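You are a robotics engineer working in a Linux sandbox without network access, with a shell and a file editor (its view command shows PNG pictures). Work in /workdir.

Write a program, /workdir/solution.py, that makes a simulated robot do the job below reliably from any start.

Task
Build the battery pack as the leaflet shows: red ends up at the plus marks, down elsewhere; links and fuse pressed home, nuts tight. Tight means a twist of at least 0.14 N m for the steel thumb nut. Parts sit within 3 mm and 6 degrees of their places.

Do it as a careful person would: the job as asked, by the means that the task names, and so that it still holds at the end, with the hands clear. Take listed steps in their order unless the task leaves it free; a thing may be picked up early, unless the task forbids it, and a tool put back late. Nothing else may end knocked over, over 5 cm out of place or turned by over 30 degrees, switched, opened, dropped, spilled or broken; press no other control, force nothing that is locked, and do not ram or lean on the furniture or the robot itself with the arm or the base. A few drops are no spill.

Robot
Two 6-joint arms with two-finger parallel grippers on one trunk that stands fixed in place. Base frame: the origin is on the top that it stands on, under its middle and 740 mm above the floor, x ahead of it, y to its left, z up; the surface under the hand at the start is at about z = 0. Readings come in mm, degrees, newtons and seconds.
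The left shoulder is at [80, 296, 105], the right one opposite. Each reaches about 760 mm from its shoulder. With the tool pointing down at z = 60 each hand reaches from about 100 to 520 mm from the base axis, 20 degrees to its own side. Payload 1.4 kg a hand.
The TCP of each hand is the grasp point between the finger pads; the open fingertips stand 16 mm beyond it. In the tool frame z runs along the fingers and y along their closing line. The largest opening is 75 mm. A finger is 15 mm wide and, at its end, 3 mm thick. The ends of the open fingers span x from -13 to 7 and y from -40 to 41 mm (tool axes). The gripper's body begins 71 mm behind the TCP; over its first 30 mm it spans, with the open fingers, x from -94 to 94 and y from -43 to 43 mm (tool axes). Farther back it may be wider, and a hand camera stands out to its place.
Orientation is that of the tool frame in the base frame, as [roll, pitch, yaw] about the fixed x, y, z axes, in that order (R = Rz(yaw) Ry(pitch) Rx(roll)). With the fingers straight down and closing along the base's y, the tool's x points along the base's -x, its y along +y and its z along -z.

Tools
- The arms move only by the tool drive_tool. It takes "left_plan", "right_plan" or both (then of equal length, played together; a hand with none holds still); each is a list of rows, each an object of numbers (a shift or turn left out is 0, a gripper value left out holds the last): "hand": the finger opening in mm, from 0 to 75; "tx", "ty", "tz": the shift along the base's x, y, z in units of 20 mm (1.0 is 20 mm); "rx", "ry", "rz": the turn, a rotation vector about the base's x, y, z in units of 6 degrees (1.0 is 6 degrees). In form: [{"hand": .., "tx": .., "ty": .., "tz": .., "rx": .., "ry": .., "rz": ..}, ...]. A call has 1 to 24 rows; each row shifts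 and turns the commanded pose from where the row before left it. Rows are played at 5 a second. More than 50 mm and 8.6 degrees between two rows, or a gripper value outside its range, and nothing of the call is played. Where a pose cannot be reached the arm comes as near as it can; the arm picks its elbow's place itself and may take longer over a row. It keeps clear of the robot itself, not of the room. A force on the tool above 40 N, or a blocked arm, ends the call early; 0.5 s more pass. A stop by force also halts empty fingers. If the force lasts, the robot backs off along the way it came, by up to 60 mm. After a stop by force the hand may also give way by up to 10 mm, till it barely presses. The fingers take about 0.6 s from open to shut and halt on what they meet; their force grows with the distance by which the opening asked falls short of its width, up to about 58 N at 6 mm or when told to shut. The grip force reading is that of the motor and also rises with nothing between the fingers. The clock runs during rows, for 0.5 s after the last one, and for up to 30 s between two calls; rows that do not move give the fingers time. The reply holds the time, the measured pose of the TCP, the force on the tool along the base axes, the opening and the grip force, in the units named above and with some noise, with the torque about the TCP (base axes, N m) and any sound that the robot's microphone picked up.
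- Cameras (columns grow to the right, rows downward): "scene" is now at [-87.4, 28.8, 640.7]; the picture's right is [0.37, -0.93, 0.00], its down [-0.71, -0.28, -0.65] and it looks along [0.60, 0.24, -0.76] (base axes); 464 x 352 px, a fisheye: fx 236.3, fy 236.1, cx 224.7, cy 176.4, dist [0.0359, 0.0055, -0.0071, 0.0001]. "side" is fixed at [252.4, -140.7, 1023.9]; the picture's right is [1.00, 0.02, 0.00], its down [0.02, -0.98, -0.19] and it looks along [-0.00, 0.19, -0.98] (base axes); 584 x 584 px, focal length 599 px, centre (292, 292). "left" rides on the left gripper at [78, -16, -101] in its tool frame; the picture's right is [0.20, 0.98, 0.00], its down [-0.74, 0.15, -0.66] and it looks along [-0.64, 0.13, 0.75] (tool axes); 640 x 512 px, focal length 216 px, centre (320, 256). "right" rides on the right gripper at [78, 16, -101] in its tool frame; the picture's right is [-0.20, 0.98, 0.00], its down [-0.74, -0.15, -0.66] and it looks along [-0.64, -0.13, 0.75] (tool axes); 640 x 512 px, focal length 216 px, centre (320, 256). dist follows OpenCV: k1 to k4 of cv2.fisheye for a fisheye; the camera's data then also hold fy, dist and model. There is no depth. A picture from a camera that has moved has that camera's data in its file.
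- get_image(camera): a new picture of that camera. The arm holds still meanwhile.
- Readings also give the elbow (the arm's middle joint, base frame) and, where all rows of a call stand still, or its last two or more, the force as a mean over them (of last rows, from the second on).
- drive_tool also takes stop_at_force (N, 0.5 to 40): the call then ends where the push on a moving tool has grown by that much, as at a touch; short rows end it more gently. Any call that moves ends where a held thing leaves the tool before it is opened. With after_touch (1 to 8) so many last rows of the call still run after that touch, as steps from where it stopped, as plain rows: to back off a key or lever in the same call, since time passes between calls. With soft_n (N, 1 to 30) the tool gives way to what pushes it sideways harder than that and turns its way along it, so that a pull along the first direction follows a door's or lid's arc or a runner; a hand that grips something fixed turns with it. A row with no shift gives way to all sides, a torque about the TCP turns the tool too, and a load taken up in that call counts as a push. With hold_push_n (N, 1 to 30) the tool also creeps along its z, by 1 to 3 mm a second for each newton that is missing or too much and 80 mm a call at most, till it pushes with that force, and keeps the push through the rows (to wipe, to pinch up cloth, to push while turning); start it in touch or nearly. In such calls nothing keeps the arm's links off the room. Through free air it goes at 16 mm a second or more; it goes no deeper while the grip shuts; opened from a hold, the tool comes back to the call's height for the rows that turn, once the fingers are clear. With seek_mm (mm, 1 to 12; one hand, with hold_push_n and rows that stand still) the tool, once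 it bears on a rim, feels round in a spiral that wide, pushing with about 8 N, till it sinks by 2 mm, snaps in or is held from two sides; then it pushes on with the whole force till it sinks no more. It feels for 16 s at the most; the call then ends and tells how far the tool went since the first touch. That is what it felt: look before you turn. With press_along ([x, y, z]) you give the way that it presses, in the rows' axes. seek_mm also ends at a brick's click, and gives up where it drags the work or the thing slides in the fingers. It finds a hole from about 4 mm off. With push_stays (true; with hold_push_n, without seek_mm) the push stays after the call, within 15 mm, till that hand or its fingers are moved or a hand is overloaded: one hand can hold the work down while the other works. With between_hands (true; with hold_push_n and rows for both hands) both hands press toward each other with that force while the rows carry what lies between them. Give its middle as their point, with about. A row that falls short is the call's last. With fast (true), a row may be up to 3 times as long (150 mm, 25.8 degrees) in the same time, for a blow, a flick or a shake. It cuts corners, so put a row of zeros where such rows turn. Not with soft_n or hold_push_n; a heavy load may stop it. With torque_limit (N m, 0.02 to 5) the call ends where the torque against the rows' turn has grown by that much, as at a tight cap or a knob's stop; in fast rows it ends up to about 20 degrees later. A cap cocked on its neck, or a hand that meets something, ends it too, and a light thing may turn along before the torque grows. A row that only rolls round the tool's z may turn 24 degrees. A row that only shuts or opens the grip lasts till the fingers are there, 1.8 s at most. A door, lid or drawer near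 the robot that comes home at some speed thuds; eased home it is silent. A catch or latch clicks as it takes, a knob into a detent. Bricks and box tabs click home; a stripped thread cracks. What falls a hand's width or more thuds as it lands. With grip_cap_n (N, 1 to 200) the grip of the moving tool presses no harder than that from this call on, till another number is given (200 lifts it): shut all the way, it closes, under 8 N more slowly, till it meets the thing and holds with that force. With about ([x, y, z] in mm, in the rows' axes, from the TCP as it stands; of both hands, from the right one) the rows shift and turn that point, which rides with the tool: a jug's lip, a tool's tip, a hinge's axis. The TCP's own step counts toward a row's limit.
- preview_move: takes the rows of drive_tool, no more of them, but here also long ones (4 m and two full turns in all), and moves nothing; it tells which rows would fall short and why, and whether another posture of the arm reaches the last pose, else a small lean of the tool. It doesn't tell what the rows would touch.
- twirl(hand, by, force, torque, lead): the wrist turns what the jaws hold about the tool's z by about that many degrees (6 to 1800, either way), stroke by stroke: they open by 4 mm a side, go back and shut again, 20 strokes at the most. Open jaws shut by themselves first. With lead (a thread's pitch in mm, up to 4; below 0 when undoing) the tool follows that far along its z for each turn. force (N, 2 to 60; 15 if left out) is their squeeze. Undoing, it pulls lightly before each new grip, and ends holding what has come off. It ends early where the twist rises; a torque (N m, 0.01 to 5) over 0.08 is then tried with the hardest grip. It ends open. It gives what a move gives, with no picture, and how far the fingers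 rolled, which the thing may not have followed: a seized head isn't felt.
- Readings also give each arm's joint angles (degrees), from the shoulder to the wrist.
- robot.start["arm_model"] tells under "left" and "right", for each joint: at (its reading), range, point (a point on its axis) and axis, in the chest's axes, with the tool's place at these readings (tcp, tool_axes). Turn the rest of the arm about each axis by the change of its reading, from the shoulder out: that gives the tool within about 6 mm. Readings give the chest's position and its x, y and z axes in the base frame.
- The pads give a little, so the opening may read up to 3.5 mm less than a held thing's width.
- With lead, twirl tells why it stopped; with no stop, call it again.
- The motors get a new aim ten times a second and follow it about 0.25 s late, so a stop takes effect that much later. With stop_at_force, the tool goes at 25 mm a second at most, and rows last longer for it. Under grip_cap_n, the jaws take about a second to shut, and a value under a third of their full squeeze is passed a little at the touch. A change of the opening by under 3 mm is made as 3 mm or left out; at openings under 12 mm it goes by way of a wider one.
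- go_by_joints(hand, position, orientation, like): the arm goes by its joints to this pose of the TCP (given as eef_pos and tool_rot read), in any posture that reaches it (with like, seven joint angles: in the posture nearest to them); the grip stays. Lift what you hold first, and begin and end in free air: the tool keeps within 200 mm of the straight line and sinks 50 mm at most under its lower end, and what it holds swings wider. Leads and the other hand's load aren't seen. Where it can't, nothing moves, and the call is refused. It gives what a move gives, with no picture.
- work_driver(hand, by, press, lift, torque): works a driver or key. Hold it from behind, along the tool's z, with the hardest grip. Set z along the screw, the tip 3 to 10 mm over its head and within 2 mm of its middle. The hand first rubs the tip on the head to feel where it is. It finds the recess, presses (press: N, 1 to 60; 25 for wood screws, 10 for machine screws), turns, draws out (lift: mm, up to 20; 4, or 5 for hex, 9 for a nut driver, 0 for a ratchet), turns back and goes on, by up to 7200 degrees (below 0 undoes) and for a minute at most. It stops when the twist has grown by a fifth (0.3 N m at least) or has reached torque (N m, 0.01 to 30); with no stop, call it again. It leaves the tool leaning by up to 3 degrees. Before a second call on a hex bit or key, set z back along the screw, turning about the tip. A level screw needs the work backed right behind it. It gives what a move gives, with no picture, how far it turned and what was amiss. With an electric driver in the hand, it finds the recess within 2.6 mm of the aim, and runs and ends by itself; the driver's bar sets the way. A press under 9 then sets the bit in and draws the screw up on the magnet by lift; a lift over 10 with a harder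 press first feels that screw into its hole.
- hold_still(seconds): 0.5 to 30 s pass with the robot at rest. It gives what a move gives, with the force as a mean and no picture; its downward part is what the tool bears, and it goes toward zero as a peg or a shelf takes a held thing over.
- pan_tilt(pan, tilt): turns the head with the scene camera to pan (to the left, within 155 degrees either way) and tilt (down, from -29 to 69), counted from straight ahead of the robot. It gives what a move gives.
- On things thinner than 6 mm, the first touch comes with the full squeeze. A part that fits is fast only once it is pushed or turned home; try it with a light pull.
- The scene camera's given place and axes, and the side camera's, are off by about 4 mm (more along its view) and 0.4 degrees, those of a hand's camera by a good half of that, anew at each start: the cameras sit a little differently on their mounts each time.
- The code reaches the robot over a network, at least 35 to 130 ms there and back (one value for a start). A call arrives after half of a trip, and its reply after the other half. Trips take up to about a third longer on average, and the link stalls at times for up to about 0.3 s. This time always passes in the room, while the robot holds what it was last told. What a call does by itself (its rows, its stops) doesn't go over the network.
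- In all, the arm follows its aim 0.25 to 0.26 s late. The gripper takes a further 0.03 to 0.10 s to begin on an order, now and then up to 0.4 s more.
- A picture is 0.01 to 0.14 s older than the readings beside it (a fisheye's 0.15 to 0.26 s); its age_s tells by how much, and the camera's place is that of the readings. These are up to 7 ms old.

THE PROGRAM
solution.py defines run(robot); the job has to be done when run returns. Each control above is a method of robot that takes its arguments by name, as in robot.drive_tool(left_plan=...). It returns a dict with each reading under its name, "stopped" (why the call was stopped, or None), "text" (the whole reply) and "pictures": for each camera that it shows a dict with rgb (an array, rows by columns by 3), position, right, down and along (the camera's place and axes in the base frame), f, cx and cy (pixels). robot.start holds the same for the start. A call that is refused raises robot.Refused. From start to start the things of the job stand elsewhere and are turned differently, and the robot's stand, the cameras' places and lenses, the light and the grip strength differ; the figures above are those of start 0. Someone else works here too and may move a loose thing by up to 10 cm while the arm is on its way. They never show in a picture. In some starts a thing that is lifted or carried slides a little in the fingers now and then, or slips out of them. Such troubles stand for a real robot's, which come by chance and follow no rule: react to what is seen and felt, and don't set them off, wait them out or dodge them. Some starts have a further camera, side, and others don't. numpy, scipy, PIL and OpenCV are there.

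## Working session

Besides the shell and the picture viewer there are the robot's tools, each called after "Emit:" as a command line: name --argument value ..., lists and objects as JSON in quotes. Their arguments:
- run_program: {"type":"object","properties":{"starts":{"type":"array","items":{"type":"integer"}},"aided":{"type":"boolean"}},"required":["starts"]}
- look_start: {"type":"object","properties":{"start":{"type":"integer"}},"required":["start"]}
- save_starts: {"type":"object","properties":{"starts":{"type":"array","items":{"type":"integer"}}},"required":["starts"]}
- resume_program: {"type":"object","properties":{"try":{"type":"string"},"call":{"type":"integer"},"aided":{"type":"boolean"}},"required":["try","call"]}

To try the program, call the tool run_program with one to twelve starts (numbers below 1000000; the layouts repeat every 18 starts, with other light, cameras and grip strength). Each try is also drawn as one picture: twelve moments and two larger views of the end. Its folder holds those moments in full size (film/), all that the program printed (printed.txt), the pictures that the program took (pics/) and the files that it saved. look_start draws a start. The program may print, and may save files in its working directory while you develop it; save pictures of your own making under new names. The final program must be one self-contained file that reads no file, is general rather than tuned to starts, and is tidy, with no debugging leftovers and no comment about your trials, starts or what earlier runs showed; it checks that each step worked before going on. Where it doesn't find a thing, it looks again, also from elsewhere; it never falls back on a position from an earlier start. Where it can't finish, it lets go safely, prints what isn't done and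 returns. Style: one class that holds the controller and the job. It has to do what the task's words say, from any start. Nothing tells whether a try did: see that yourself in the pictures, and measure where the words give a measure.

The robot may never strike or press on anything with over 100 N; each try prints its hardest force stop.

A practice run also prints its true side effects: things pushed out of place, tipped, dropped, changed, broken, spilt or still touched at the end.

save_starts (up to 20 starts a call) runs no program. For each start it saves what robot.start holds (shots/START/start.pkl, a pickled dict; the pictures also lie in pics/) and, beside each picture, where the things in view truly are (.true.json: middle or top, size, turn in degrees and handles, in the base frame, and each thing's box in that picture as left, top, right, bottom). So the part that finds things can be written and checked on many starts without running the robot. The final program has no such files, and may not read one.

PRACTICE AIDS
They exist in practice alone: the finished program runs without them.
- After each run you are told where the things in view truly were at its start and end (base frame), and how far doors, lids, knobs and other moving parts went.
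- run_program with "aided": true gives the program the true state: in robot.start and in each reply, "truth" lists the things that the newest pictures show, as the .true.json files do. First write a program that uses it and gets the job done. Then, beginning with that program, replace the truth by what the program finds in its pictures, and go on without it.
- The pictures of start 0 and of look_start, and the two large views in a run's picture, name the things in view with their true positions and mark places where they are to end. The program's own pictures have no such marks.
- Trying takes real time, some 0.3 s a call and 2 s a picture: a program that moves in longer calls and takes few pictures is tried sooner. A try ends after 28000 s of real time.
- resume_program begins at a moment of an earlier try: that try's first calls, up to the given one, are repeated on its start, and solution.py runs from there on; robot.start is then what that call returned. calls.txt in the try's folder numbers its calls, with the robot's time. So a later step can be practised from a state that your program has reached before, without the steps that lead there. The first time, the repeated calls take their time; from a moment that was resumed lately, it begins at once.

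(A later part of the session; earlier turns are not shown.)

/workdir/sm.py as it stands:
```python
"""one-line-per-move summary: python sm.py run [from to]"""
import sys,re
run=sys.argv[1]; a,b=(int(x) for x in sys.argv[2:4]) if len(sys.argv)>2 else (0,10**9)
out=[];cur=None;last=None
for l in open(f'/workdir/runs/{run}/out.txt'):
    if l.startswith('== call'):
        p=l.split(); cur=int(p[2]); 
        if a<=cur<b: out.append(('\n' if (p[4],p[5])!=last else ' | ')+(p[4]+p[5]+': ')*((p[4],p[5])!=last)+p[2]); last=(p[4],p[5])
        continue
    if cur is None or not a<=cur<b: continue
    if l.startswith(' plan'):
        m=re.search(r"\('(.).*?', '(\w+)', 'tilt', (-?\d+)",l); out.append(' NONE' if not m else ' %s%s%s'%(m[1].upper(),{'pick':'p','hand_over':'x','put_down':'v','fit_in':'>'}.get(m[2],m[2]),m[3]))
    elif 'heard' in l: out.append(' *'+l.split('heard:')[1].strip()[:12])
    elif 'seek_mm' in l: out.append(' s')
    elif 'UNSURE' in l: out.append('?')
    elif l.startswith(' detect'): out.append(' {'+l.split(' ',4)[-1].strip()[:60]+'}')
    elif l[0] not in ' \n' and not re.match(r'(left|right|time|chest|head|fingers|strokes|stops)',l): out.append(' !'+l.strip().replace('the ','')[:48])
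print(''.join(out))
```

```bash
cd /workdir && cat src/e4_handle.py src/e5_job.py
```

```text
    # ------------------------------------------------------------ keeping track of parts

    def fit_to(self, part, frame, doubts, views, guesses=()):
        others = self.landmarks() + self.scenery() + self.resting(part)
        return refit(part.kind, frame, doubts, views, others, self.random, guesses)

    def standing(self, part, frame, views):
        """The fit of a part that should stand at a pose in the pack; it also tells whether it does, or clearly does not.

        A part that has yet to be pressed or turned home may stand higher.
        """
        play = FITS[part.kind].entry * (part.kind in FASTENED)
        raised = [moved(frame, height * UP) for height in np.arange(2, play, 2)]
        found = self.fit_to(part, frame, [level_doubt(frame, 0.5, 1, 1, 1), level_doubt(frame, 0.6, 5, 3, 2)], views, raised)
        miss = found.frame[:3, 3] - frame[:3, 3]
        found.height = np.clip(miss[2], 0, play)
        near = np.linalg.norm(miss - found.height * UP) < 3.5 and found.frame[:3, 2] @ frame[:3, 2] > 0.96
        found.right = near and found.good and max(found.score, found.merit * (part.kind in LATCHED)) > 0.5
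        found.wrong = found.absent or found.good and not near
        return found

    def sight(self, part, view, least=0.0):
        """Fits a part anew to a fresh view of an empty hand, with this merit at least; returns how it moved."""
        frame, level = part.frame, (0.25, 0.25) if part.flat else (0.8, 2)
        doubts = [doubt(slack / 2, slack / 3) if part.hand else level_doubt(frame, slack, *level, 2 * slack) for slack in (1.5, 5)]
        found = self.fit_to(part, frame, doubts, [view])
        if not part.hand and (found.merit < least or found.absent and not found.good):
            raise Lost(part, "the %s is not seen as it was thought to lie" % part.kind)
        if found.good:
            part.frame = found.frame
        return part.frame @ inverse(frame)

    def follow_load(self, hand, views, slack):
        """Fits the part in a hand to views, and notes if it may have slid between the pads by more than the slack."""
        part, tool = self.arms[hand].part, self.tool(hand)
        doubts = [carry_cover(doubt(slide, 0.2, slide, 0.3, 2 * slide, 0.3), pose(-PAD_MIDDLE) @ part.in_hand)
                  for slide in (slack, 3.5, 11)]
        sunk = [tool @ moved(part.in_hand, -depth * unit(tool[2, :3] * (1, 0, 1))) for depth in (3, 6, 9, 12)]
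        found = self.fit_to(part, tool @ part.in_hand, doubts, views, sunk)
        part.slid = not found.good or len(views) == 1 and (part.slid or found.far)
        if found.good:
            part.in_hand = inverse(tool) @ found.frame

    def check_hold(self, hand):
        """Raises a setback if the hand has lost its part."""
        arm = self.arms[hand]
        part = arm.part
        if not holds(arm.width, part.grip):
            part.frame, part.hand, arm.part = self.tool(hand) @ part.in_hand, None, None
            raise Lost(part, "the %s is not in the %s hand" % (part.kind, hand))

    def look_with_load(self, hand, slack=0.2):
        """Sees where a hand and its part are; with the other hand's camera too, if that one watches."""
        self.check_hold(hand)
        views = [self.look(each) for each in (hand, OTHER[hand]) if each in (hand, self.watcher)]
        self.follow_load(hand, [view for view in views if view.sure or view.hand == hand], slack)

    def watch(self, hand, frame):
        """Lets the other hand watch, from another side, how the part in a hand goes down to a pose."""
        arm, tool = self.arms[hand], self.tool(hand)
        point = apply(tool @ arm.part.in_hand, lower_end(arm.part.form, frame))
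        arm.ahead = [self.aimed(hand, self.tool_over(hand, frame, height)) for height in (0, HOVER / 2, HOVER)]
        with contextlib.suppress(Setback):
            if self.look_at(OTHER[hand], point, 160, [unit((tool @ arm.mount)[:3, 3] - point), -tool[:3, 2]]):
                self.watcher = OTHER[hand]
        arm.ahead = []
        self.look_with_load(hand, 1.5)

    def close_views(self, point, count):
        views = []
        for hand in sorted(HANDS, key=lambda hand: abs(apply(self.world, point)[1] - ARM_FOOT[hand][1])):
            with contextlib.suppress(Setback):
                self.park(OTHER[hand])
                while len(views) < count:
                    view = self.look_at(hand, point, 150, [unit(view.frame[:3, 3] - point) for view in views])
                    if view is None:
                        break
                    views.append(view)
            if len(views) == count:
                break
        return views

    def find_again(self, part, goals):
        """Looks for a part in the places that it may have slipped into, where it was, about there and everywhere."""
        point = apply(part.frame, middle_of(part.form))
        point[2] = min(point[2], 40 if distance_to(self.base, point[None] * (1, 1, 0))[0] > 15 else 112)
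        views = self.close_views(point, 3)
        for goal in [goal for goal in goals if views and goal.part is None]:
            found = self.standing(part, goal.frame, views)
            if found.right and found.merit > 0.6:
                return self.assign(part, goal, part.kind not in FASTENED, found.height)
        known = [other for other in self.parts if other is not part]
        for more in (0, 8, 20):
            views += self.survey(more, point if more < 20 else None) if more else []
            self.parts = list(known)
            self.detect(views, [part.kind], rechecked=True)
            if not all(found.doubtful for found in self.parts[len(known):]):
                return

    # ------------------------------------------------------------ taking and leaving parts

    def set_width(self, hand, width):
        self.drive(hand, [{"hand": float(min(width, OPEN))}])

    def withdraw(self, hand, distance, way=UP):
        """Moves the tool straight away, as much of this distance as the arm reaches; returns whether its load held it back."""
        for share in (1, 0.6, 0.3):
            with contextlib.suppress(Setback):
                aim = moved(self.tool(hand), share * distance * way)
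                short = self.slide(hand, aim, 14) != OUT_OF_REACH and apart(self.tool(hand), aim)[0] > 11
                if short and not self.arms[hand].part:
                    self.slide(hand, aim, 14)
                return short
        return False

    def close_in(self, hand, part, grip, planned, way):
        """Comes at a part from this side, aiming by the hand's camera, and shuts; returns its pose in the tool."""
        tool = planned
        self.travel(hand, self.posture(hand, moved(tool, HOVER * way)), min(OPEN, grip.width + PICK_GAP))
        try:
            for distance in (14, 0, 0):
                tool = self.sight(part, self.look(hand), 0.58 if distance and not part.rechecked else 0) @ tool
                if far_off(tool, planned):
                    raise Setback("the %s lies a little elsewhere" % part.kind)
                if distance:
                    self.settle(hand, moved(tool, HOVER * way), 2.0, 5.0 if way is UP else 2.0)
                if self.settle(hand, moved(tool, distance * way), *((1.2, 3.0 if way is UP else 1.2) if distance else (0.7, 0.7))):
                    raise Setback("the way to the %s is blocked" % part.kind)
            self.set_width(hand, 0)
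            if not holds(self.arms[hand].width, grip):
                self.set_width(hand, grip.width + PICK_GAP)
                raise Lost(part, "the %s hand missed the %s" % (hand, part.kind))
        except Setback:
            self.withdraw(hand, HOVER - np.dot(self.tool(hand)[:3, 3] - tool[:3, 3], way), way)
            raise
        return untwist(twist(inverse(self.tool(hand)) @ tool) * IN_PADS) @ inverse(grip.tool)

    def pick(self, move):
        hand, part = move.hand, move.part
        self.park(OTHER[hand])
        part.in_hand = self.close_in(hand, part, move.grip, move.tool, UP)
        self.arms[hand].part, part.hand, part.grip, part.slid = part, hand, move.grip, not part.flat
        self.look_with_load(hand, 0.7)
        low = self.tool(hand)
        stuck = self.withdraw(hand, HOVER)
        self.look_with_load(hand, 0.5)
        if stuck:
            self.drive(hand, [{"tz": -HOVER / 80}] * 3)
            self.slide(hand, low)
            self.let_go(hand, PICK_GAP)
            raise Lost(part, "the %s is stuck" % part.kind)

    def carry(self, hand, tool, frame=None):
        """Takes a loaded hand to a tool pose. If its part is to go down to a pose from there, it is watched as needed."""
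        part = self.arms[hand].part
        planned = part.in_hand
        self.travel(hand, self.posture(hand, tool))
        self.look_with_load(hand)
        if frame is not None and (part.slid or part.kind == "fuse"):
            self.watch(hand, frame)
        if far_off(inverse(part.in_hand), inverse(planned)):
            raise Setback("the %s has slid in the %s hand" % (part.kind, hand))

    def hand_over(self, move):
        """Holds a part out in the air for the other hand, which takes it from another side."""
        giver, taker, part = move.hand, OTHER[move.hand], move.part
        self.carry(giver, move.tool)
        part.frame, part.regrips = self.tool(giver) @ part.in_hand, part.regrips + 1
        tool = part.frame @ move.taking
        part.in_hand = self.close_in(taker, part, move.grip, tool, -tool[:3, 2])
        self.set_width(giver, part.grip.width + PICK_GAP)
        self.arms[giver].part, self.arms[taker].part, part.hand, part.grip = None, part, taker, move.grip
        self.withdraw(giver, HOVER, -self.tool(giver)[:3, 2])
        self.park(giver)
        self.look_with_load(taker, 0.7)

    def let_go(self, hand, gap):
        arm = self.arms[hand]
        part = arm.part
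        part.frame, part.hand, arm.part = self.tool(hand) @ part.in_hand, None, None
        self.set_width(hand, part.grip.width + gap)
        self.withdraw(hand, HOVER)

    def tool_over(self, hand, frame, height):
        """The pose of the tool that holds its part this high over a pose."""
        return moved(frame @ inverse(self.arms[hand].part.in_hand), height * UP)

    def load_miss(self, hand, frame):
        """How far the lowest end of the part in a hand is from where it is at this pose."""
        part = self.arms[hand].part
        end = lower_end(part.form, frame)
        return apply(self.tool(hand) @ part.in_hand, end) - apply(frame, end)

    def line_up(self, hand, frame, height, across):
        """Brings the part in a hand this high over a pose and this near across; returns whether nothing hindered that."""
        part = self.arms[hand].part
        first = part.in_hand
        for _ in range(4):
            end = apply(part.in_hand, lower_end(part.form, frame))
            blocked = self.settle(hand, self.tool_over(hand, frame, height), across, 1.0, end)
            self.look_with_load(hand)
            miss = self.load_miss(hand, frame)
            if np.hypot(*miss[:2]) < 1.3 * across and abs(miss[2] - height) < 1.6:
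                break
            if blocked or far_off(inverse(part.in_hand), inverse(first)):
                return False
        return True

    def bring_over(self, hand, frame, height):
        self.park(OTHER[hand])
        self.carry(hand, self.tool_over(hand, frame, height), frame)

    def put_down(self, move):
        """Leaves the part in a hand on the table, to be gripped anew."""
        hand, part = move.hand, move.part
        frame = moved(move.tool @ part.in_hand, -DROP * UP)
        self.bring_over(hand, frame, HOVER + DROP)
        if not self.line_up(hand, frame, 5, 2.0) and move.rest is not None:
            self.withdraw(hand, HOVER)
            part.misjudged = True
            raise Setback("the %s cannot be put down so" % part.kind)
        self.slide(hand, self.tool_over(hand, frame, max(-1.0, self.load_miss(hand, frame)[2] - 8)), 3)
        self.let_go(hand, PICK_GAP)
        part.frame, part.flat, part.regrips = frame if move.rest is None else move.rest, True, part.regrips + 1
        part.rechecked = False
        if move.rest is None:
            raise Lost(part, "the %s was left as it hung" % part.kind)
        self.sight(part, self.look(hand))

    # ------------------------------------------------------------ fitting parts into the pack

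    def push(self, hand, frame, force, rows=8, **options):
        """Pushes the part in a hand straight down with this force; returns its height over its place then."""
        self.press(hand, force, rows, **options)
        self.look_with_load(hand)
        return self.load_miss(hand, frame)[2]

    def sink(self, hand, frame, height):
        """Lowers the part in a hand toward this height over its place; returns the height that it has then."""
        self.slide(hand, self.tool_over(hand, frame, height), 3)
        self.look_with_load(hand)
        return self.load_miss(hand, frame)[2]

    def astray(self, hand, frame):
        """Whether a hand holds its part clearly beside its place."""
        return np.hypot(*(apply(self.tool(hand), PAD_MIDDLE) - apply(self.tool_over(hand, frame, 0), PAD_MIDDLE))[:2]) > 5.5

    def enter(self, hand, frame, fitting, reach):
        """Gets the part in a hand past the rim of its place, feeling this far round; returns whether it did."""
        latched, inside = self.arms[hand].part.kind in LATCHED, fitting.entry - fitting.bite
        if not self.line_up(hand, frame, fitting.entry + 2.5, 0.4):
            return False
        height = self.sink(hand, frame, fitting.entry - 4.5)
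        if height > inside and np.hypot(*self.load_miss(hand, frame)[:2]) > 2.5:
            self.withdraw(hand, 6)
            self.line_up(hand, frame, fitting.entry + 2, 0.5)
        elif latched and height > inside - 1.5:
            height = self.push(hand, frame, fitting.pushes[0])
        if height > inside - 1.5 * latched and not self.snaps:
            height = self.push(hand, frame, fitting.pushes[0], 2, seek_mm=reach)
            height -= (fitting.bite - 1.1) * (np.hypot(*self.load_miss(hand, frame)[:2]) < 1.2)
        return height <= inside and not self.astray(hand, frame)

    def press_home(self, hand, frame, fitting):
        """Takes the part in a hand from inside its rim down to its place; returns whether it may be let go there."""
        part = self.arms[hand].part
        latched, height = part.kind in LATCHED, self.load_miss(hand, frame)[2]
        while height > 6 and not latched:
            aim = max(height - 11, 2)
            height = self.sink(hand, frame, aim)
            if height > aim + 3:
                break
        for force in fitting.pushes:
            if self.snaps:
                break
            height = self.push(hand, frame, force)
            if height < 1.5 and not latched:
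                break
        upright = (self.tool(hand) @ part.in_hand)[:3, 2] @ frame[:3, 2] > 0.96
        return upright and not self.astray(hand, frame) and (latched or height < 4.5)

    def snap_home(self, hand, part, frame):
        """Presses with the shut fingertips on the middle of a part, then on its ends; returns whether it snaps home."""
        rotation = self.tool(hand)[:3, :3]
        tip = np.array([1.5 - np.clip(40 * rotation[2, 0], -4, 4), 0, TIP])
        self.set_width(hand, 0)
        for side in (0, 0.55, -0.55):
            tool = pose(apply(frame, part.form.most * (side, 0, 1)) - rotation @ tip, rotation)
            for height in (14, 8):
                self.settle(hand, moved(tool, height * UP), 0.5, 1.0, tip)
                self.look(hand)
            self.slide(hand, moved(tool, 2 * UP), 3)
            self.press(hand, 22 if side else 30, 12)
            self.withdraw(hand, HOVER)
            if self.snaps:
                break
        return self.snaps > 0

    def fit_in(self, move):
        """Feels the part in a hand into its place, presses or turns it home and lets go."""
        hand, part, fitting = move.hand, move.part, FITS[move.part.kind]
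        frame = move.tool @ part.in_hand
        for reach in (2.5, 3.5, 5):
            self.bring_over(hand, frame, fitting.rise)
            self.snaps = 0
            inside = self.enter(hand, frame, fitting, reach)
            if inside and (part.kind == "nut" or self.press_home(hand, frame, fitting)) or self.snaps:
                break
            self.withdraw(hand, fitting.rise - self.load_miss(hand, frame)[2])
            part.slid = True
        else:
            part.misjudged = True
            raise Setback("the %s does not go into its place" % part.kind)
        self.leave(hand, frame, move.goal)

    def leave(self, hand, frame, goal):
        """Lets go of the part in a hand at its goal, a nut after turning it home, and checks that it sits there."""
        part = self.arms[hand].part
        firm = self.tighten(hand, frame) if part.kind == "nut" else self.snaps > 0
        self.let_go(hand, RELEASE_GAP)
        found = self.standing(part, frame, [self.look(hand)])
        if not (firm or found.right or found.wrong):
            found = self.standing(part, frame, self.close_views(apply(frame, middle_of(part.form)), 3) or [self.look(hand)])
        if not (firm or found.right) and (found.wrong or found.count > 60 or part.kind in FASTENED):
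            raise Lost(part, "the %s does not sit in its place" % part.kind)
        self.assign(part, goal, firm or part.kind not in FASTENED, found.height)

    def assign(self, part, goal, done, height=0.0):
        part.frame, part.flat = moved(goal.frame, (not done) * height * UP), False
        part.place, goal.part, goal.done = goal, part, done

    def fasten(self, goal):
        """Goes back to a part that stands in its place but is not fast, and presses or turns it home."""
        part, goal.tries, self.snaps = goal.part, goal.tries + 1, 0
        found = self.fitting_stances(part, goal.frame[None], grips(part.kind))
        if not np.isfinite(found.cost).any():
            raise Setback("no way to fasten the %s" % part.kind)
        k = found.cost.argmin()
        hand, tool, grip = HANDS[found.hand[k]], found.tool[k], grips(part.kind)[found.way[k]]
        self.barred.append(tool)
        self.park(OTHER[hand])
        if part.kind == "nut":
            part.in_hand = self.close_in(hand, part, grip, part.frame @ inverse(goal.frame) @ tool, UP)
            self.arms[hand].part, part.hand, part.grip = part, hand, grip
            return self.leave(hand, tool @ inverse(grip.tool), goal)
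        self.travel(hand, self.posture(hand, moved(tool, (HOVER + 6) * UP)), 20)
        self.look(hand)
        if self.snap_home(hand, part, goal.frame):
            self.assign(part, goal, True)
        elif not self.standing(part, goal.frame, [self.look(hand)]).right:
            raise Lost(part, "the %s does not sit in its place" % part.kind)

    def roll_range(self, hand, frame, tool):
        """The rolls about a stud, from the most to the least, that the tool can make from this pose on a nut."""
        part, rolls = self.arms[hand].part, 7.5 * np.arange(-32, 33)
        tools = frame @ [spin(z=roll) for roll in rolls] @ inverse(frame) @ tool
        good = joint_room(self.postures(hand, moved(tools, 5 * UP))) > 1.5
        centres, radii = self.balls(hand, self.postures(hand, tools), part.grip.width + PICK_GAP)
        good &= clearance(centres, radii + 6 * (radii > 12), self.obstacles(part)) > 0.5
        good &= self.gaps(hand, self.postures(hand, tools), part.grip.width + PICK_GAP, []) > 8
        ends = np.r_[-1, np.flatnonzero(~good & (rolls != 0)), len(rolls)]
        return rolls[ends[ends < 32].max() + 1:ends[ends > 32].min()][::-1]

    def roll(self, hand, frame, tool, rolls, pace=16, **options):
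        """Turns the tool about a stud through these rolls; returns why it was stopped, if it was."""
        path = [self.aimed(hand, frame @ spin(z=roll) @ inverse(frame) @ tool) for roll in rolls]
        return self.follow(hand, path, pace, **options) if path else None

    def tighten(self, hand, frame):
        """Runs the nut in a hand down its stud, stroke by stroke; returns whether it is tight.

        Where a stroke ends on the torque, a slow one with a fresh grip and more torque has to end so too.
        """
        part, height, snug, stops = self.arms[hand].part, self.load_miss(hand, frame)[2], False, 0
        grip, tool = frame @ part.grip.usual, moved(self.tool(hand), -0.7 * UP)
        with contextlib.suppress(Setback):
            self.park(OTHER[hand])
        rolls = self.roll_range(hand, frame, grip)

        def rolled():
            return rolls.mean() + angles(self.tool(hand)[:3, :3] @ (turn(rolls.mean() * UP) @ grip[:3, :3]).T)[2]

        stroke = rolls[rolls < 0]
        for _ in range(50):
            start = rolled()
            stopped = self.roll(hand, frame, tool, stroke, 4 if snug else 16, torque_limit=TIGHT if snug else SNUG)
            height -= (start - rolled()) * PITCH / 360
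            twisted = "torque" in (stopped or "")
            stops += twisted
            if twisted and height > 3:
                start, twisted = rolled(), False
                self.roll(hand, frame, tool, rolls[rolls > start][::-1])
                height += (rolled() - start) * PITCH / 360
            if twisted and snug or stops > 4 or height < -4:
                return twisted
            self.set_width(hand, part.grip.width + PICK_GAP)
            tool, snug = moved(grip, max(0, height) * UP), twisted
            self.roll(hand, frame, tool, rolls[rolls > rolled()][::-1])
            self.look(hand)
            with contextlib.suppress(Setback):
                self.settle(hand, frame @ spin(z=rolls[0]) @ inverse(frame) @ tool, 0.8, 0.8)
            self.set_width(hand, 0)
            if not holds(self.arms[hand].width, part.grip):
                break
            stroke = rolls[1:7 if snug else None]
        return False

    # ------------------------------------------------------------ the job

    def prepare(self):
        """Finds the fixture, calibrates both hands and finds the parts."""
        self.find_fixture()
        for hand in HANDS:
            self.back_off(hand)
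        views = self.survey(20)
        for hand in HANDS:
            self.calibrate(hand, views)
        leaflet = leaflet_in(views)
        self.leaflet, self.surveyed = self.leaflet if leaflet is None else leaflet, True
        self.detect(views, LOOKS)
        self.plus = plus_marks(views, self.scenery() + self.resting())
        self.base = base_shape(self.plus)
        self.stages = self.leaflet_steps()

    def leaflet_steps(self):
        """The steps of the leaflet: a name, a kind of part and the places that it goes to."""
        upright = [shift(x, y, SEAT_FLOOR) for (x, y), plus in zip(SEATS, self.plus) if plus]
        inverted = [shift(x, y, SEAT_FLOOR + 65) @ UPSIDE_DOWN for (x, y), plus in zip(SEATS, self.plus) if not plus]
        stages = [("cells, red end up", "cell", upright), ("cells, red end down", "cell", inverted),
                  ("cell holder", "holder", [shift(z=SHOULDER)]),
                  ("links", "link", [shift(0, y, SHOULDER + 8) for y in ROWS]),
                  ("spacers", "spacer", [shift(0, y, SHOULDER + 8) for y in STUDS]),
                  ("board", "board", [shift(z=SHOULDER + 22)]),
                  ("nuts", "nut", [shift(0, y, SHOULDER + 23.6) for y in STUDS]),
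                  ("fuse", "fuse", [shift(0, FUSE_Y, SHOULDER + 31.6) @ spin(z=90)])]
        return [SimpleNamespace(name=name, kind=kind,
                                goals=[SimpleNamespace(frame=frame, part=None, done=False, tries=0) for frame in frames])
                for name, kind, frames in stages]

    def advance(self, kind, goals):
        """Makes one move toward filling one of these goals."""
        parts = [part for part in self.parts if part.kind == kind and part.place is None]
        if not parts:
            self.detect(self.survey(20), [kind])
            raise Setback("a %s had to be looked for again" % kind)
        strays = [part for part in parts if distance_to(self.base, part.frame[None, :3, 3] * (1, 1, 0) + 20 * UP)[0] < 5]
        parts = [part for part in parts if part.hand] or strays or parts
        move = self.plan(parts, goals)
        part = move.part if move else parts[0]
        point, loose = apply(part.frame, middle_of(part.form)), part.hand is None
        try:
            if move is None:
                raise Lost(part, "no way to handle the %s" % kind)
            move.act(move)
        except Setback as trouble:
            self.barred += [move.tool] if move else []
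            if loose and part.hand is None:
                self.misses.append(point)
                if self.misgiving(point) > 0.2:
                    raise Lost(part, str(trouble)) from trouble
            raise

    def complete(self, stage):
        """Works at a step of the leaflet; returns whether all its parts are in."""
        patience = 10 + 2 * len(stage.goals)
        for _ in range(4 * patience):
            empty = [goal for goal in stage.goals if goal.part is None]
            slack = [goal for goal in stage.goals if goal.part and not goal.done and goal.tries < 3]
            if not patience or not empty + slack:
                break
            try:
                if slack:
                    self.fasten(slack[0])
                else:
                    self.advance(stage.kind, empty)
            except Setback as trouble:
                print("Trying anew: %s." % trouble)
                patience -= 1
                if isinstance(trouble, Lost) and trouble.part.hand is None:
                    self.recover(trouble.part, stage.goals)
        return all(goal.part for goal in stage.goals)

    def recover(self, part, goals):
        """Takes back that a part is in its place, if it was thought to be, and finds it."""
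        if part.place:
            part.place.part, part.place.done, part.place = None, False, None
        with contextlib.suppress(Setback):
            self.find_again(part, goals)

    def review(self):
        """Looks whether the parts that were put in still stand in their places; those that do not are to do again."""
        views = self.close_views((SHOULDER + 12) * UP, 3)
        for part in [part for part in self.parts if part.place and views]:
            found = self.standing(part, part.frame, views)
            if found.count > 60 and not found.right:
                print("Trying anew: a %s is not seen in its place." % part.kind)
                self.recover(part, [part.place])

    def finish(self):
        """Puts down what a hand still holds, takes both hands clear and tells what is not done."""
        for hand, arm in self.arms.items():
            with contextlib.suppress(Setback):
                move = arm.part and self.shedding(arm.part)
                if move:
                    self.put_down(move)
        for hand in HANDS:
            with contextlib.suppress(Setback):
                self.park(hand)
        undone = [stage.name for stage in self.stages or self.leaflet_steps() if not all(goal.done for goal in stage.goals)]
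        print("Not done: %s." % "; ".join(undone) if undone else "The battery pack is built.")

    def assemble(self):
        for _ in range(2 * len(self.stages)):
            stage = next((stage for stage in self.stages if not all(goal.part for goal in stage.goals)), None)
            if stage is None or not self.complete(stage):
                break
            if stage.kind == "cell":
                self.review()
        self.finish()

    def build(self):
        for _ in range(3):
            try:
                self.prepare()
                break
            except Setback as trouble:
                print("Trying anew: %s." % trouble)
        self.assemble()


def run(robot):
    PackBuilder(robot).build()
```

```bash
cd /workdir && cat src/e3_plan.py src/d_grips.py
```

```text
    # ------------------------------------------------------------ planning how to take and place a part

    def room(self, hand, tools):
        """How far the joints are from their limits at many tool poses, worked out batch by batch."""
        flat = tools.reshape(-1, 4, 4)
        rooms = [joint_room(joints_for(hand, self.world @ batch)) for batch in np.array_split(flat, len(flat) // 10000 + 1)]
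        return np.concatenate(rooms).reshape(tools.shape[:-2])

    def stances(self, kind, frames, ways, most_lean=62, most_skew=38):
        """Where either tool would be, within its reach, to hold a part at these poses in these ways."""
        found = []
        for turned in symmetries(kind)[:, None] @ np.array([way.approach for way in ways]):
            rises = frames[:, 2, :3] @ turned[:, :3, 1:3]
            way, place = np.nonzero((rises[..., 1] < -np.cos(np.radians(most_lean)))
                                    & (np.abs(rises[..., 0]) < np.sin(np.radians(most_skew))))
            tools = frames[place] @ turned[way]
            room, gap = np.array([self.room(hand, tools) for hand in HANDS]), floor_gap(tools)
            hand, k = np.nonzero((room > 0) & (gap > 2))
            found.append((place[k], hand, way[k], tools[k], 4 / (room[hand, k] + 3) + 3 / gap[k]))
        place, hand, way, tools, cost = (np.concatenate(column) for column in zip(*found))
        lean, skew = np.degrees(np.arccos(np.clip(-tools[:, 2, 2], -1, 1))), np.degrees(np.arcsin(tools[:, 2, 1]))
        cost += np.array([each.cost / 2 for each in ways])[way] + 0.6 * (lean / 45) ** 2 + (skew / 18) ** 2
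        for barred in self.barred:
            near = np.linalg.norm(tools[:, :3, 3] - barred[:3, 3], axis=1) < 60
            cost[near] += 1.5 * np.exp(-(((tools[near] - barred)[:, :3] * (3, 3, 3, 0.05)) ** 2).sum((1, 2)))
        hold = hand * len(grips(kind)) + np.array([each.number for each in ways])[way]
        return SimpleNamespace(place=place, hand=hand, way=way, tool=tools, hold=hold, leeway=0 * cost, cost=cost)

    def tightness(self, stances, some, ways, gap, rise, part):
        """What it costs that the ways straight down to some stances are tight; infinite where they are blocked."""
        floors = [(TABLE, np.eye(4)), (FIXTURE[0], np.eye(4))]
        bodies = [body for body in self.obstacles(part) if body[0] is not TABLE and body[0] is not FIXTURE[0]]
        costs, widths = np.full(len(some), np.inf), np.array([way.width for way in ways])[stances.way[some]]
        for side, width in set(zip(stances.hand[some], widths)):
            group = np.flatnonzero((stances.hand[some] == side) & (widths == width))
            hand, tools = HANDS[side], stances.tool[some[group]]
            q = np.array([self.postures(hand, moved(tools, height * UP)) for height in (0, rise / 4, rise / 2, rise)])
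            room = joint_room(q, width + gap).min(0)
            least = np.where(room > 2, 6.0, room - 9)
            for level, opening in ((0, gap), (0, 0), (1, gap), (2, gap), (3, gap)):
                live = np.flatnonzero(least > 0.5)
                if len(live):
                    centres, radii = self.balls(hand, q[level, live], width + opening)
                    radii = radii + 3 * (radii > 12)
                    floor = clearance(centres, radii, floors if level == 0 else [], 1.0)
                    least[live] = np.min([least[live], clearance(centres, radii, bodies, 6.0), floor + 9 * (floor > 0.3)], axis=0)
            good, stances.leeway[some[group]] = least > 0.5, least
            line = apply(tools[good], np.linspace((14, 0, -4), self.arms[hand].mount[:3, 3], 14))
            blind = clearance(line, np.full(14, 3.0), bodies, 1.0) < 0 if good.any() else 0
            costs[group[good]] = 1.5 / (least[good] + 0.5) + 3 / room[good] + 1.0 * blind
        return costs

    def open_stances(self, part, frames, ways, gap, rise, most_lean=62):
        found = self.stances(part.kind, frames, ways, most_lean)
        found.cost += self.tightness(found, np.arange(len(found.cost)), ways, gap, rise, part)
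        return found

    def awkward_grips(self, part):
        """Grips for a part in a tight spot: the usual ones are jostled, and those with the most leeway live on."""
        ways = grips(part.kind)
        for scale in (1, 1, 0.5, 0.3):
            tries = ways + jostled(part.kind, ways, 400 if part.form.round.all() else 1500, scale, self.random)
            found = self.open_stances(part, squared_up(part.kind, part.frame)[None], tries, PICK_GAP, HOVER)
            ranked = [tries[k] for k in dict.fromkeys(found.way[np.argsort(np.minimum(found.cost, 50 - found.leeway))])]
            ways = [way for k, way in enumerate(ranked) if sum(each.number == way.number for each in ranked[:k]) < 5][:30] or ways
        return ways

    def fitting_stances(self, part, frames, ways):
        """Open stances at goals. A hard push bends the wrist least at a small lean; a nut needs room to be turned."""
        fitting = FITS[part.kind]
        found = self.open_stances(part, frames, ways, RELEASE_GAP, fitting.rise, fitting.lean)
        found.cost += (fitting.pushes[0] / 21 * (found.tool[:, 2, 0] + 0.15) / 0.35) ** 2
        for side, hand in enumerate(HANDS * (part.kind == "nut")):
            own = found.hand == side
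            room = joint_room(self.postures(hand, found.tool[own, None] @ [spin(z=roll) for roll in range(-120, 61, 30)]))
            found.cost[own] += (4 / (np.maximum(room, 0) + 2)).sum(1)
        return found

    def relay_stances(self, kind):
        if kind not in self.relays:
            self.relays[kind] = self.stances(kind, relay_poses(kind).frames, grips(kind), most_skew=7)
        return SimpleNamespace(**{**vars(self.relays[kind]), "cost": self.relays[kind].cost.copy()})

    def meeting(self, part, takers):
        """The move that best passes the part in a hand to the other, which takes one of these (cost, grip); or None."""
        giver, taker = part.hand, OTHER[part.hand]
        giving, options = SimpleNamespace(tool=inverse(part.in_hand), width=part.grip.width), []
        for cost, way in takers:
            takings = symmetries(part.kind) @ way.tool
            options += zip(cost + passing_costs(giving, takings, way.width), itertools.repeat(way), takings)
        options = sorted((option for option in options if np.isfinite(option[0])), key=lambda option: option[0])[:60]
        if not options:
            return None
        count = 360000 // max(len(options), 5)
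        tools, bodies = np.tile(np.eye(4), (count, 1, 1)), self.obstacles()
        tools[:, :3, :3] = Rotation.from_quat(self.random.normal(size=(count, 4))).as_matrix()
        tools[:, :3, 3] = self.random.uniform((-170, -230, 110), (70, 230, 240), (count, 3))
        tools = tools[joint_room(self.postures(giver, tools)) > 8]
        others = tools[:, None] @ part.in_hand @ [taking for _, _, taking in options]
        place, option = np.nonzero(self.room(taker, others) > 10)
        pairs, at = {giver: tools[place], taker: others[place, option]}, tools[place, :3, 3]
        cost = at[:, 2] / 150 + 30 / (distance_to(self.base, at * (1, 1, 0)) + 30) + np.array([each[0] for each in options])[option]
        for hand, poses in pairs.items():
            local = apply(inverse(poses @ self.arms[hand].mount), grid((110, 4), (250, 7), 0))
            shown = (np.abs(local[..., :2]) < local[..., 2:] * (1.3, 1.0)).all(2).mean(1)
            cost += 2 * (1 - shown) ** 2 + 15 / np.maximum(joint_room(self.postures(hand, poses)), 1)
            cost[joint_room(self.postures(hand, poses @ shift(z=-HOVER)), OPEN) < 5] = np.inf
        for k in np.argsort(cost)[:min(150, np.isfinite(cost).sum())]:
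            sets = [self.balls(hand, self.postures(hand, poses[k] @ [np.eye(4), shift(z=-HOVER)]), OPEN) for hand, poses in pairs.items()]
            apart_gaps = [ball_gaps(own[:, sizes > 12], sizes[sizes > 12], theirs[0, their_sizes > 12], their_sizes[their_sizes > 12])
                          for (own, sizes), (theirs, their_sizes) in (sets, sets[::-1])]
            if np.min(apart_gaps) > 10 and min(clearance(*balls, bodies).min() for balls in sets) > 15:
                total, way, taking = options[option[k]]
                return SimpleNamespace(act=self.hand_over, part=part, hand=giver, tool=pairs[giver][k], grip=way,
                                       taking=taking, cost=total)
        return None

    def plan(self, parts, goals):
        """The next move on the cheapest way of one of these parts to one of the goals, or None.

        Where no one grip leads to a goal, a part is passed to the other hand at last, and before
        that put down and gripped anew, twice at most.
        """
        held, kind = parts[0] if parts[0].hand else None, parts[0].kind
        if held and held.misjudged:
            return self.shedding(held)
        ways, frames = grips(kind), np.array([goal.frame for goal in goals])
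        ends = self.fitting_stances(parts[0], frames, ways)
        direct = least_by(ends.hold, ends.cost, 2 * len(ways)).reshape(2, -1)
        last, takers = direct.copy(), {hand: [] for hand in HANDS}
        for side, hand in enumerate(HANDS * (kind in PASSED)):
            for number in np.argsort(direct[side])[:min(8, np.isfinite(direct[side]).sum())]:
                takers[hand].append((direct[side, number], ways[number]))
                last[1 - side] = np.minimum(last[1 - side], direct[side, number] + costs_to_pass(kind, number))
        if held is None:
            awkward = (self.plan_relays([part], self.awkward_grips(part), last.ravel()) for part in parts)
            return self.plan_relays(parts, ways, last.ravel()) or next(filter(None, awkward), None)
        own, moves = present_grip(held), []
        ends = self.fitting_stances(held, frames, own)
        for k in np.flatnonzero((ends.hand == HANDS.index(held.hand)) & np.isfinite(ends.cost)):
            moves.append(SimpleNamespace(act=self.fit_in, part=held, hand=held.hand, tool=ends.tool[k],
                                         goal=goals[ends.place[k]], cost=ends.cost[k] - held.regrips))
        if min((move.cost for move in moves), default=np.inf) > direct.min() + PASSING_COST:
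            moves += [self.meeting(held, takers[OTHER[held.hand]]), self.plan_relays(parts, own, last.ravel())]
        return min(filter(None, moves), key=lambda move: move.cost, default=None) or self.shedding(held)

    def shedding(self, part):
        """The move that leaves the part in a hand on a free spot of the mat just as it hangs there, or None."""
        frames, reach = [], np.linalg.norm(part.form.most - part.form.least) / 2
        spots = grid((60, 7), (300, 21), 0) - (210, 0, -4)
        spots = spots[clearance(spots[:, None], np.array([reach]), self.landmarks() + self.scenery()[1:] + self.resting()) > 0]
        for heading in (-60, 0, 60):
            frame = spin(z=heading) @ spin(y=175) @ part.in_hand
            height = DROP + max(TIP, -apply(frame, part.form.points)[:, 2].min())
            frames += [moved(frame, (x, y, height)) for x, y, _ in spots]
        found = self.open_stances(part, np.reshape(frames, (-1, 4, 4)), present_grip(part), PICK_GAP, HOVER)
        found.cost[found.hand != HANDS.index(part.hand)] = np.inf
        if not np.isfinite(found.cost).any():
            return None
        tool = found.tool[found.cost.argmin()]
        return SimpleNamespace(act=self.put_down, part=part, hand=part.hand, tool=tool, rest=None, cost=np.inf)

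    def plan_relays(self, parts, own, last):
        """The cheapest pick of one of these parts or, for a part in a hand, the cheapest place to put it down.

        last is what it costs to bring the part to its goal from each hold without putting it down.
        """
        held, kind = parts[0] if parts[0].hand else None, parts[0].kind
        spots, relays = relay_poses(kind), self.relay_stances(kind)
        tables, tested = [(relays, grips(kind))], np.zeros(len(spots.falls), bool)
        if held:
            starts = [self.stances(kind, moved(spots.frames, DROP * UP), own, most_skew=7)]
            starts[0].cost[starts[0].hand != HANDS.index(held.hand)] = np.inf
            tables.append((starts[0], own))
        else:
            starts = [self.open_stances(part, squared_up(kind, part.frame)[None], own, PICK_GAP, HOVER) for part in parts]
        tolls = RELAY_COST + (spots.falls != np.arange(len(tested)))
        for _ in range(200):
            # onward[n] is the cost from each hold to a goal by n relays; leaving[n] that from each relay pose.
            onward, leaving = [last], []
            for _ in range(2):
                leaving.append(least_by(relays.place, relays.cost + onward[-1][relays.hold], len(tested))[spots.falls] + tolls)
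                onward.append(least_by(relays.hold, relays.cost + leaving[-1][relays.place], len(last)))
            totals = [start.cost + (np.array(leaving)[:, start.place] if held else np.array(onward)[:, start.hold]) for start in starts]
            best = int(np.argmin([total.min(initial=np.inf) for total in totals]))
            if not np.isfinite(totals[best].min(initial=np.inf)):
                return None
            left, k = np.unravel_index(totals[best].argmin(), totals[best].shape)
            start, stops = starts[best], []
            hold = start.hold[k]
            for n in reversed(range(left + bool(held))):
                stop = start.place[k] if held and not stops else relays.place[
                    np.argmin(np.where(relays.hold == hold, relays.cost + leaving[n][relays.place], np.inf))]
                stops += [stop, spots.falls[stop]]
                hold = relays.hold[np.argmin(np.where(relays.place == stops[-1], relays.cost + onward[n][relays.hold], np.inf))]
            if tested[stops].all():
                return SimpleNamespace(act=self.put_down if held else self.pick, part=parts[best], hand=HANDS[start.hand[k]],
                                       tool=start.tool[k], grip=own[start.way[k]], cost=totals[best].min(),
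                                       rest=spots.frames[stops[1]] if held else None)
            self.test_relay(parts[best], next(stop for stop in stops if not tested[stop]), tables, tested)
        return None

    def test_relay(self, part, stop, tables, tested):
        """Adds to the stances at a relay pose what the things about it cost."""
        bodies = self.resting(part) + self.scenery()[1:]
        points = apply(relay_poses(part.kind).frames[stop], part.form.points[::5])
        free = clearance(points[None], np.zeros(len(points)), bodies)[0] > 14
        for stances, ways in tables:
            some = np.flatnonzero((stances.place == stop) & np.isfinite(stances.cost))
            stances.cost[some] += self.tightness(stances, some, ways, PICK_GAP, HOVER, part) - 0.4 if free else np.inf
        tested[stop] = True


# ---------------------------------------------------------------- ways to hold parts and to put them down

# Each hold: the axis along which the fingers close, the middle and half size of the zone that they
# pinch, and how much it is disliked.
HOLDS = {"cell": [((0, 1, 0), (0, 0, z), (3, 9, 9.5), cost) for z, cost in ((10, 0), (32, 0.2), (53, 0))],
         "holder": [((1, 0, 0), (0, 0, 4), (30, 8, 4), 0)],
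         "link": [((1, 0, 0), (0, 0, 5), (23.8, 6, 4.7), 0), ((0, 1, 0), (0, 0, 5), (6, 6.4, 4.7), 0)]
         + [((0, 0, side), (17, 0, 5), (6, 6, 5), 0.6) for side in (-1, 1)],
         "spacer": [((0, 1, 0), (0, 0, 9), (2.5, 5.5, 5), 0)],
         "board": [((1, 0, 0), (0, 0, 8), (12.6, 8, 5), 0), ((0, 1, 0), (0, 0, 8), (8, 14.6, 5), 1),
                   ((1, 0, 0), (0, FUSE_Y, 6), (4, 8, 3.6), 4), ((1, 0, 0), (6.1, 46.1, 6.3), (7.6, 4.5, 4), 5)],
         "nut": [((0, 1, 0), (0, 0, 9.5), (3, 9.5, 4.5), 0)],
         "fuse": [((1, 0, 0), (0, 0, 6), (9.3, 2.7, 5), 0), ((0, 1, 0), (0, 0, 7.5), (6, 2.7, 3.6), 0),
                  ((1, 0, 0), (0, 0, -1), (9.3, 2.7, 5), 0.5)]
         + [((0, 0, side), (0, 0, 2), (5, 2.2, 9.2), 1) for side in (-1, 1)]}
GRIP_ANGLES = [angle for angle in range(0, 360, 5) if angle % 10 == 0 or 30 < angle % 90 < 60]
LOWEST_TIP = {"board": 4.0, "spacer": 3.5, "nut": 4.0, "link": 2.5, "fuse": 4.0}
# How a kind may be put down, and by how many degrees it may still lean when it is let go.
RELAY_RESTS = {"cell": [(SIDEWAYS, 0), (UPRIGHT, 0)], "link": [(SIDEWAYS, 20)], "fuse": [(SIDEWAYS, 0)],
               "nut": [(UPRIGHT, 20), (SIDEWAYS, 20)], "spacer": [(UPRIGHT, 20)]}
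PASSED, LATCHED, FASTENED = ("cell", "link", "fuse"), ("link", "fuse"), ("link", "nut", "fuse")
PAD = np.array([(x, 0, z) for z in np.arange(-9.5, TIP) for x in np.arange(5.5, finger_back(z), -1)])
PAD_MIDDLE = np.array([0.0, 0.0, 6.0])
IN_PADS = np.array([1, 0, 1, 0, 1, 0])
MOST_OFF = np.array([(-7, -2, -6, -14, -5, -22), (9, 2, 1, 14, 5, 22)])
PICK_GAP, RELEASE_GAP, HOVER, DROP, RELAY_COST, PASSING_COST = 9.0, 6.0, 32.0, 2.0, 3.5, 2.0


@functools.lru_cache(maxsize=None)
def symmetries(kind):
    turns = [spin(z=angle) for angle in range(0, 360, 15 if SHAPES[kind].round.all() else 180 + 180 * (kind == "board"))]
    return np.array(turns + [shift(z=14) @ UPSIDE_DOWN @ each for each in turns if kind == "spacer"])


def make_grip(kind, hold, usual, number, off=np.zeros(6)):
    """A grip that departs by a twist from a usual pose of the tool in the part's frame, or None if it is none.

    The hand comes at the pose "approach"; its closing pads square the part up, which gives "tool".
    """
    closing, middle, half, cost = hold
    width, area = 2 * abs(np.dot(closing, half)), np.prod(2 * np.array(half)[np.abs(closing) < 1])
    pivot = pose(middle, usual[:3, :3])
    tool = pivot @ untwist(off * IN_PADS) @ inverse(pivot) @ usual
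    approach = pivot @ untwist(off * (1 - IN_PADS)) @ inverse(pivot) @ tool
    pads = [apply(frame, PAD + (0, side * width / 2, 0)) for frame, side in ((tool, 0), (approach, -1), (approach, 1))]
    share = (np.abs(np.subtract(pads, middle)) <= half)[..., np.abs(closing) < 1].all(2).sum(1).min() / area
    if share < (0.18 if off.any() else 0.3):
        return None
    for frame, gap in ((tool, RELEASE_GAP), (approach, PICK_GAP - 2)):
        jaws, sizes = gripper_balls("left", round(width + gap))
        if (distance_to(SHAPES[kind], apply(frame, jaws)) < sizes).any():
            return None
    return SimpleNamespace(tool=tool, approach=approach, width=width, cost=cost + 0.5 / share + np.hypot(off[3], off[5]) / 10,
                           hold=hold, usual=usual, number=number, off=off)


@functools.lru_cache(maxsize=None)
def grips(kind):
    """The usual ways to grip a kind, numbered."""
    form, found = SHAPES[kind], []
    balls, radii = gripper_balls("left", 0)
    tips = balls[:, 2] > -25
    for hold, angle in itertools.product(HOLDS[kind], GRIP_ANGLES):
        closing, middle = hold[:2]
        across = np.abs(closing) < 1
        for side in (1, -1) if kind == "board" else (1,):
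            way = turn(np.multiply(closing, angle)) @ (-UP if across[2] else np.eye(3)[1])
            rotation = axes(way, np.cross(np.multiply(closing, side), way))
            at = middle - rotation @ PAD_MIDDLE
            for down in np.vstack([np.eye(3)[across], -np.eye(3)[across]]):
                floor = -LOWEST_TIP.get(kind, 1.3) if down[2] < 0 else (form.points @ down).max() - 1.3
                if down @ way > 0.45:
                    at = at - down * max(0, ((at + balls[tips] @ rotation.T) @ down + radii[tips]).max() - floor)
            found += filter(None, [make_grip(kind, hold, pose(at, rotation), len(found))])
    return found


def jostled(kind, ways, count, scale, random):
    """Up to so many grips that sit a little otherwise than these."""
    ways = ways * (count // len(ways) + 1)
    steps = scale * (MOST_OFF[1] - MOST_OFF[0]) * random.uniform(-0.5, 0.5, (len(ways), 6))
    return list(filter(None, [make_grip(kind, way.hold, way.usual, way.number, np.clip(way.off + step, *MOST_OFF))
                              for way, step in zip(ways, steps)]))


def present_grip(part):
    """The way in which a hand holds this part, as a list of one grip."""
    return [SimpleNamespace(approach=inverse(part.in_hand), width=part.grip.width, cost=0.0, number=0)]


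def holds(width, grip):
    """Whether shut fingers that read this opening have a part between them in this grip."""
    return max(1.5, grip.width - 4.5) < width < grip.width + 2


def approach_gaps(tools, width, other_width):
    """Clearance of a gripper that comes to these poses along its fingers from a shut one at the origin."""
    gaps, other = np.full(len(tools), 6.0), [(gripper_shape(round(other_width)), np.eye(4))]
    for opening, back in ((PICK_GAP, 0), (0, 0), (PICK_GAP, 12), (PICK_GAP, 30)):
        centres, radii = gripper_balls("left", round(width + opening))
        live = gaps > 0
        gaps[live] = np.minimum(gaps[live], clearance(apply(tools[live], centres - back * UP), radii + 4 * (radii > 12), other, 6.0))
    return gaps


def passing_costs(giving, takings, taking_width):
    """What it costs to pass a part from one grip to tools at these poses in its frame; infinite where they collide."""
    tools, gaps = inverse(giving.tool) @ takings, np.zeros(len(takings))
    facing = tools[:, 2, 2] < 0.5
    gaps[facing] = approach_gaps(tools[facing], taking_width, giving.width)
    gaps[gaps > 0] = np.minimum(gaps[gaps > 0], approach_gaps(inverse(tools[gaps > 0]), giving.width, taking_width))
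    return np.where(gaps > 0.5, PASSING_COST + 3 / (np.abs(gaps) + 0.5), np.inf)


@functools.lru_cache(maxsize=None)
def costs_to_pass(kind, number):
    """What it costs at least, from each grip of a kind, to pass the part to the grip of this number."""
    taking, turns = grips(kind)[number], symmetries(kind)
    takings = turns[::len(turns) // 8 or 1] @ taking.tool
    return np.array([passing_costs(giving, takings, taking.width).min() for giving in grips(kind)])


def squared_up(kind, frame):
    """A round part's pose, rolled about its own axis so that its x axis is level."""
    if not SHAPES[kind].round.all():
        return frame
    return pose(frame[:3, 3], axes(frame[:3, 2], np.cross(UP, frame[:3, 2]) if abs(frame[2, 2]) < 0.99 else (1, 0, 0)))


def lower_end(form, frame):
    """The middle of the side of a shape that faces down at this pose, in the shape's frame."""
    return middle_of(form) - frame[2, :3] * (form.most - form.least) / 2


@functools.lru_cache(maxsize=None)
def relay_poses(kind):
    """Poses in which a part may be put down in order to grip it anew.

    A part that is let go leaning falls into the pose that "falls" names.
    """
    form, plate, frames, falls = SHAPES[kind], FIXTURE[0], [], []
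    fixed = [(other, np.eye(4)) for other in [base_shape(PLUS_LAYOUT)] + FIXTURE[1:] + FITTINGS]
    spots = grid((165, 12), (330, 23), 0) - (75, 0, 0)
    for rest, lean in RELAY_RESTS.get(kind, [(UPRIGHT, 0)]):
        for heading in range(0, 360, 20):
            flat, leaning = (spin(z=heading) @ spin(x=angle) @ rest @ pose(-middle_of(form)) for angle in (0, lean))
            flat, leaning = (moved(frame, (0, 0, -apply(frame, form.points)[:, 2].min())) for frame in (flat, leaning))
            if heading == 0 or not (form.round.all() and rest is UPRIGHT):
                points = spots[:, None] + apply(flat, form.points[::len(form.points) // 40])
                off = (np.abs(points - middle_of(plate)) - (plate.most - plate.least) / 2)[..., :2].max(2)
                lifts = np.where(off.max(1) < -10, PLATE_TOP, 0)[:, None] * UP
                free = clearance(points + lifts[:, None], np.zeros(points.shape[1]), fixed) > 12
                places = (spots + lifts)[free & ((off.max(1) < -10) | (off.min(1) > 14))]
                indices = list(range(len(frames), len(frames) + len(places)))
                frames, falls = frames + [moved(flat, at) for at in places], falls + indices
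            if lean:
                frames, falls = frames + [moved(leaning, at) for at in places], falls + indices
    return SimpleNamespace(frames=np.array(frames), falls=np.array(falls))


def floor_gap(tools):
    """How far the corners of the gripper's body and its camera stay above the plate and the mat."""
    gaps = []
    for *centre, radius in ((-90, -42, -57, 6.5), (-90, 42, -57, 6.5), (86, -27, -112, 23), (86, 27, -112, 23)):
        points = (tools @ [*centre, 1])[:, :3]
        gaps.append(np.minimum(points[:, 2], distance_to(FIXTURE[0], points)) - radius)
    return np.min(gaps, axis=0)
```

```bash
cd /workdir && python sm.py 031_start115 | tail -1 | cut -c1-1500; cat ck.py; cat lk2.py | head -40; ls runs/031_start115 | head; grep -n "fuse" runs/031_start115/out.txt | head -8 | cut -c1-250
```

```text
fuse1: 1365 NONE !Trying anew: no way to handle fuse. {2s fu[-141 -156 6]0.73t} | 1371 NONE !Trying anew: no way to handle fuse. {2s fu[-141 -157 7]0.58t} {2s fu[-141 -156 7]0.61t}? {3s fu[-141 -156 8]0.63t} | 1443 NONE !Trying anew: no way to handle fuse. {2s fu[-142 -156 8]0.61t} {2s fu[-141 -157 8]0.62t}? {3s fu[-141 -156 6]0.56t} | 1515 NONE !Trying anew: no way to handle fuse. {2s fu[-140 -156 6]0.51t} {2s fu[-141 -156 7]0.50t} {2s fu[-141 -156 6]0.50t} | 1590 NONE !Trying anew: no way to handle fuse. {1s fu[-141 -156 7]0.51t} {2s fu[-141 -156 6]0.48t} {2s fu[-141 -156 6]0.48t} | 1661 NONE !Trying anew: no way to handle fuse. {2s fu[-142 -157 8]0.50t} {2s fu[-141 -156 7]0.52t} {2s fu[-141 -156 7]0.54t} | 1735 NONE !Trying anew: no way to handle fuse. {2s fu[-141 -156 7]0.48t} {2s fu[-141 -156 7]0.51t} {3s fu[-141 -156 7]0.51t} | 1811 NONE !Trying anew: no way to handle fuse. {2s fu[-142 -157 8]0.52t} {2s fu[-142 -156 8]0.51t} {2s fu[-141 -156 8]0.48t}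 | 1881 NONE !Trying anew: no way to handle fuse. {2s fu[-141 -156 6]0.50t} {2s fu[-141 -156 6]0.49t} {2s fu[-141 -156 7]0.45t} | 1952 NONE !Trying anew: no way to handle fuse. {2s fu[-142 -156 8]0.47t} {2s fu[-141 -156 6]0.43t}? {2s fu[-141 -156 7]0.49t} | 2026 NONE !Trying anew: no way to handle fuse. {2s fu[-141 -156 8]0.50t} {2s fu[-142 -156 9]0.51t}? {3s fu[-141 -156 6]0.48t} | 2101 NONE !Trying anew: no way to handle fuse. {2s fu[-142 -157 8]0.52t} {2s fu[-142 -156 9]0.51t}? {2s fu[-141 -156 7]0.50t} !Not done: fuse.
"""ck(run,call) -> PackBuilder from a checkpoint (offline, no robot)"""
from core import *
import core,pickle,time,sys
def ck(run,call):
    b=PackBuilder.__new__(PackBuilder); vars(b).update(pickle.load(open(f'/workdir/runs/{run}/ck/{call}.pkl','rb'))); b.relays={}
    for p in b.parts: p.form=SHAPES[p.kind]; p.misjudged=getattr(p,"misjudged",False)
    b.watcher=None; b.misses=getattr(b,"misses",[])
    for a in b.arms.values(): a.ahead=[]
    return b
def todo(b):
    for s in b.stages:
        g=[g for g in s.goals if g.part is None]
        if g:
            parts=[p for p in b.parts if p.kind==s.kind and p.place is None]
            return [p for p in parts if p.hand] or parts,g
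def desc(m): return None if m is None else (m.hand,m.act.__name__,m.tool[:3,3].round(1),round(float(m.cost),2))
np.set_printoptions(precision=2,suppress=True,linewidth=170)
"""python lk2.py run:pic:x,y,z ... crop about a world point, raw (no overlay unless O=1) -> v/tmp.png"""
from lk import *
ims=[]
for a in sys.argv[1:]:
    r,k,*p=a.split(':'); v=get(r,int(k)); C=int(os.environ.get('C',30)); Z=int(os.environ.get('Z',6))
    pt=np.array([float(x) for x in p[0].split(',')]) if p else apply(v.tool,(0,0,14))
    x,y=(int(np.clip(c-C,0,m-2*C)) for c,m in zip(pixels(v,pt),(640,512)))
    im=draw(v,None,Z) if os.environ.get('O') else up(show(v,.8),Z)
    im=np.ascontiguousarray(im[y*Z:(y+2*C)*Z,x*Z:(x+2*C)*Z]); cv2.putText(im,r[-2:]+':'+k,(3,14),0,.5,(255,255,0),1); ims.append(im)
save('tmp',mosaic(ims,min(len(ims),int(os.environ.get('COLS',4)))))
calls.txt
ck
film
film.png
looks.pkl
out.txt
pics
printed.txt
solution.py
1152:== call 1365 t=1906 fuse 1 cpu 232 MB 331
1154:Trying anew: no way to handle the fuse.
1158:   standing 3 WRONG fuse e0.07/124 o0.00 BAD [0.0 0.0 0.1] 0.0deg 
1160:== call 1371 t=1925 fuse 1 cpu 239 MB 331
1162:Trying anew: no way to handle the fuse.
1166:   standing 3 WRONG fuse e0.01/61 o0.00 BAD [-0.0 -0.0 -0.0] 0.0deg 
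1198:== call 1443 t=2082 fuse 1 cpu 257 MB 474
1200:Trying anew: no way to handle the fuse.
```

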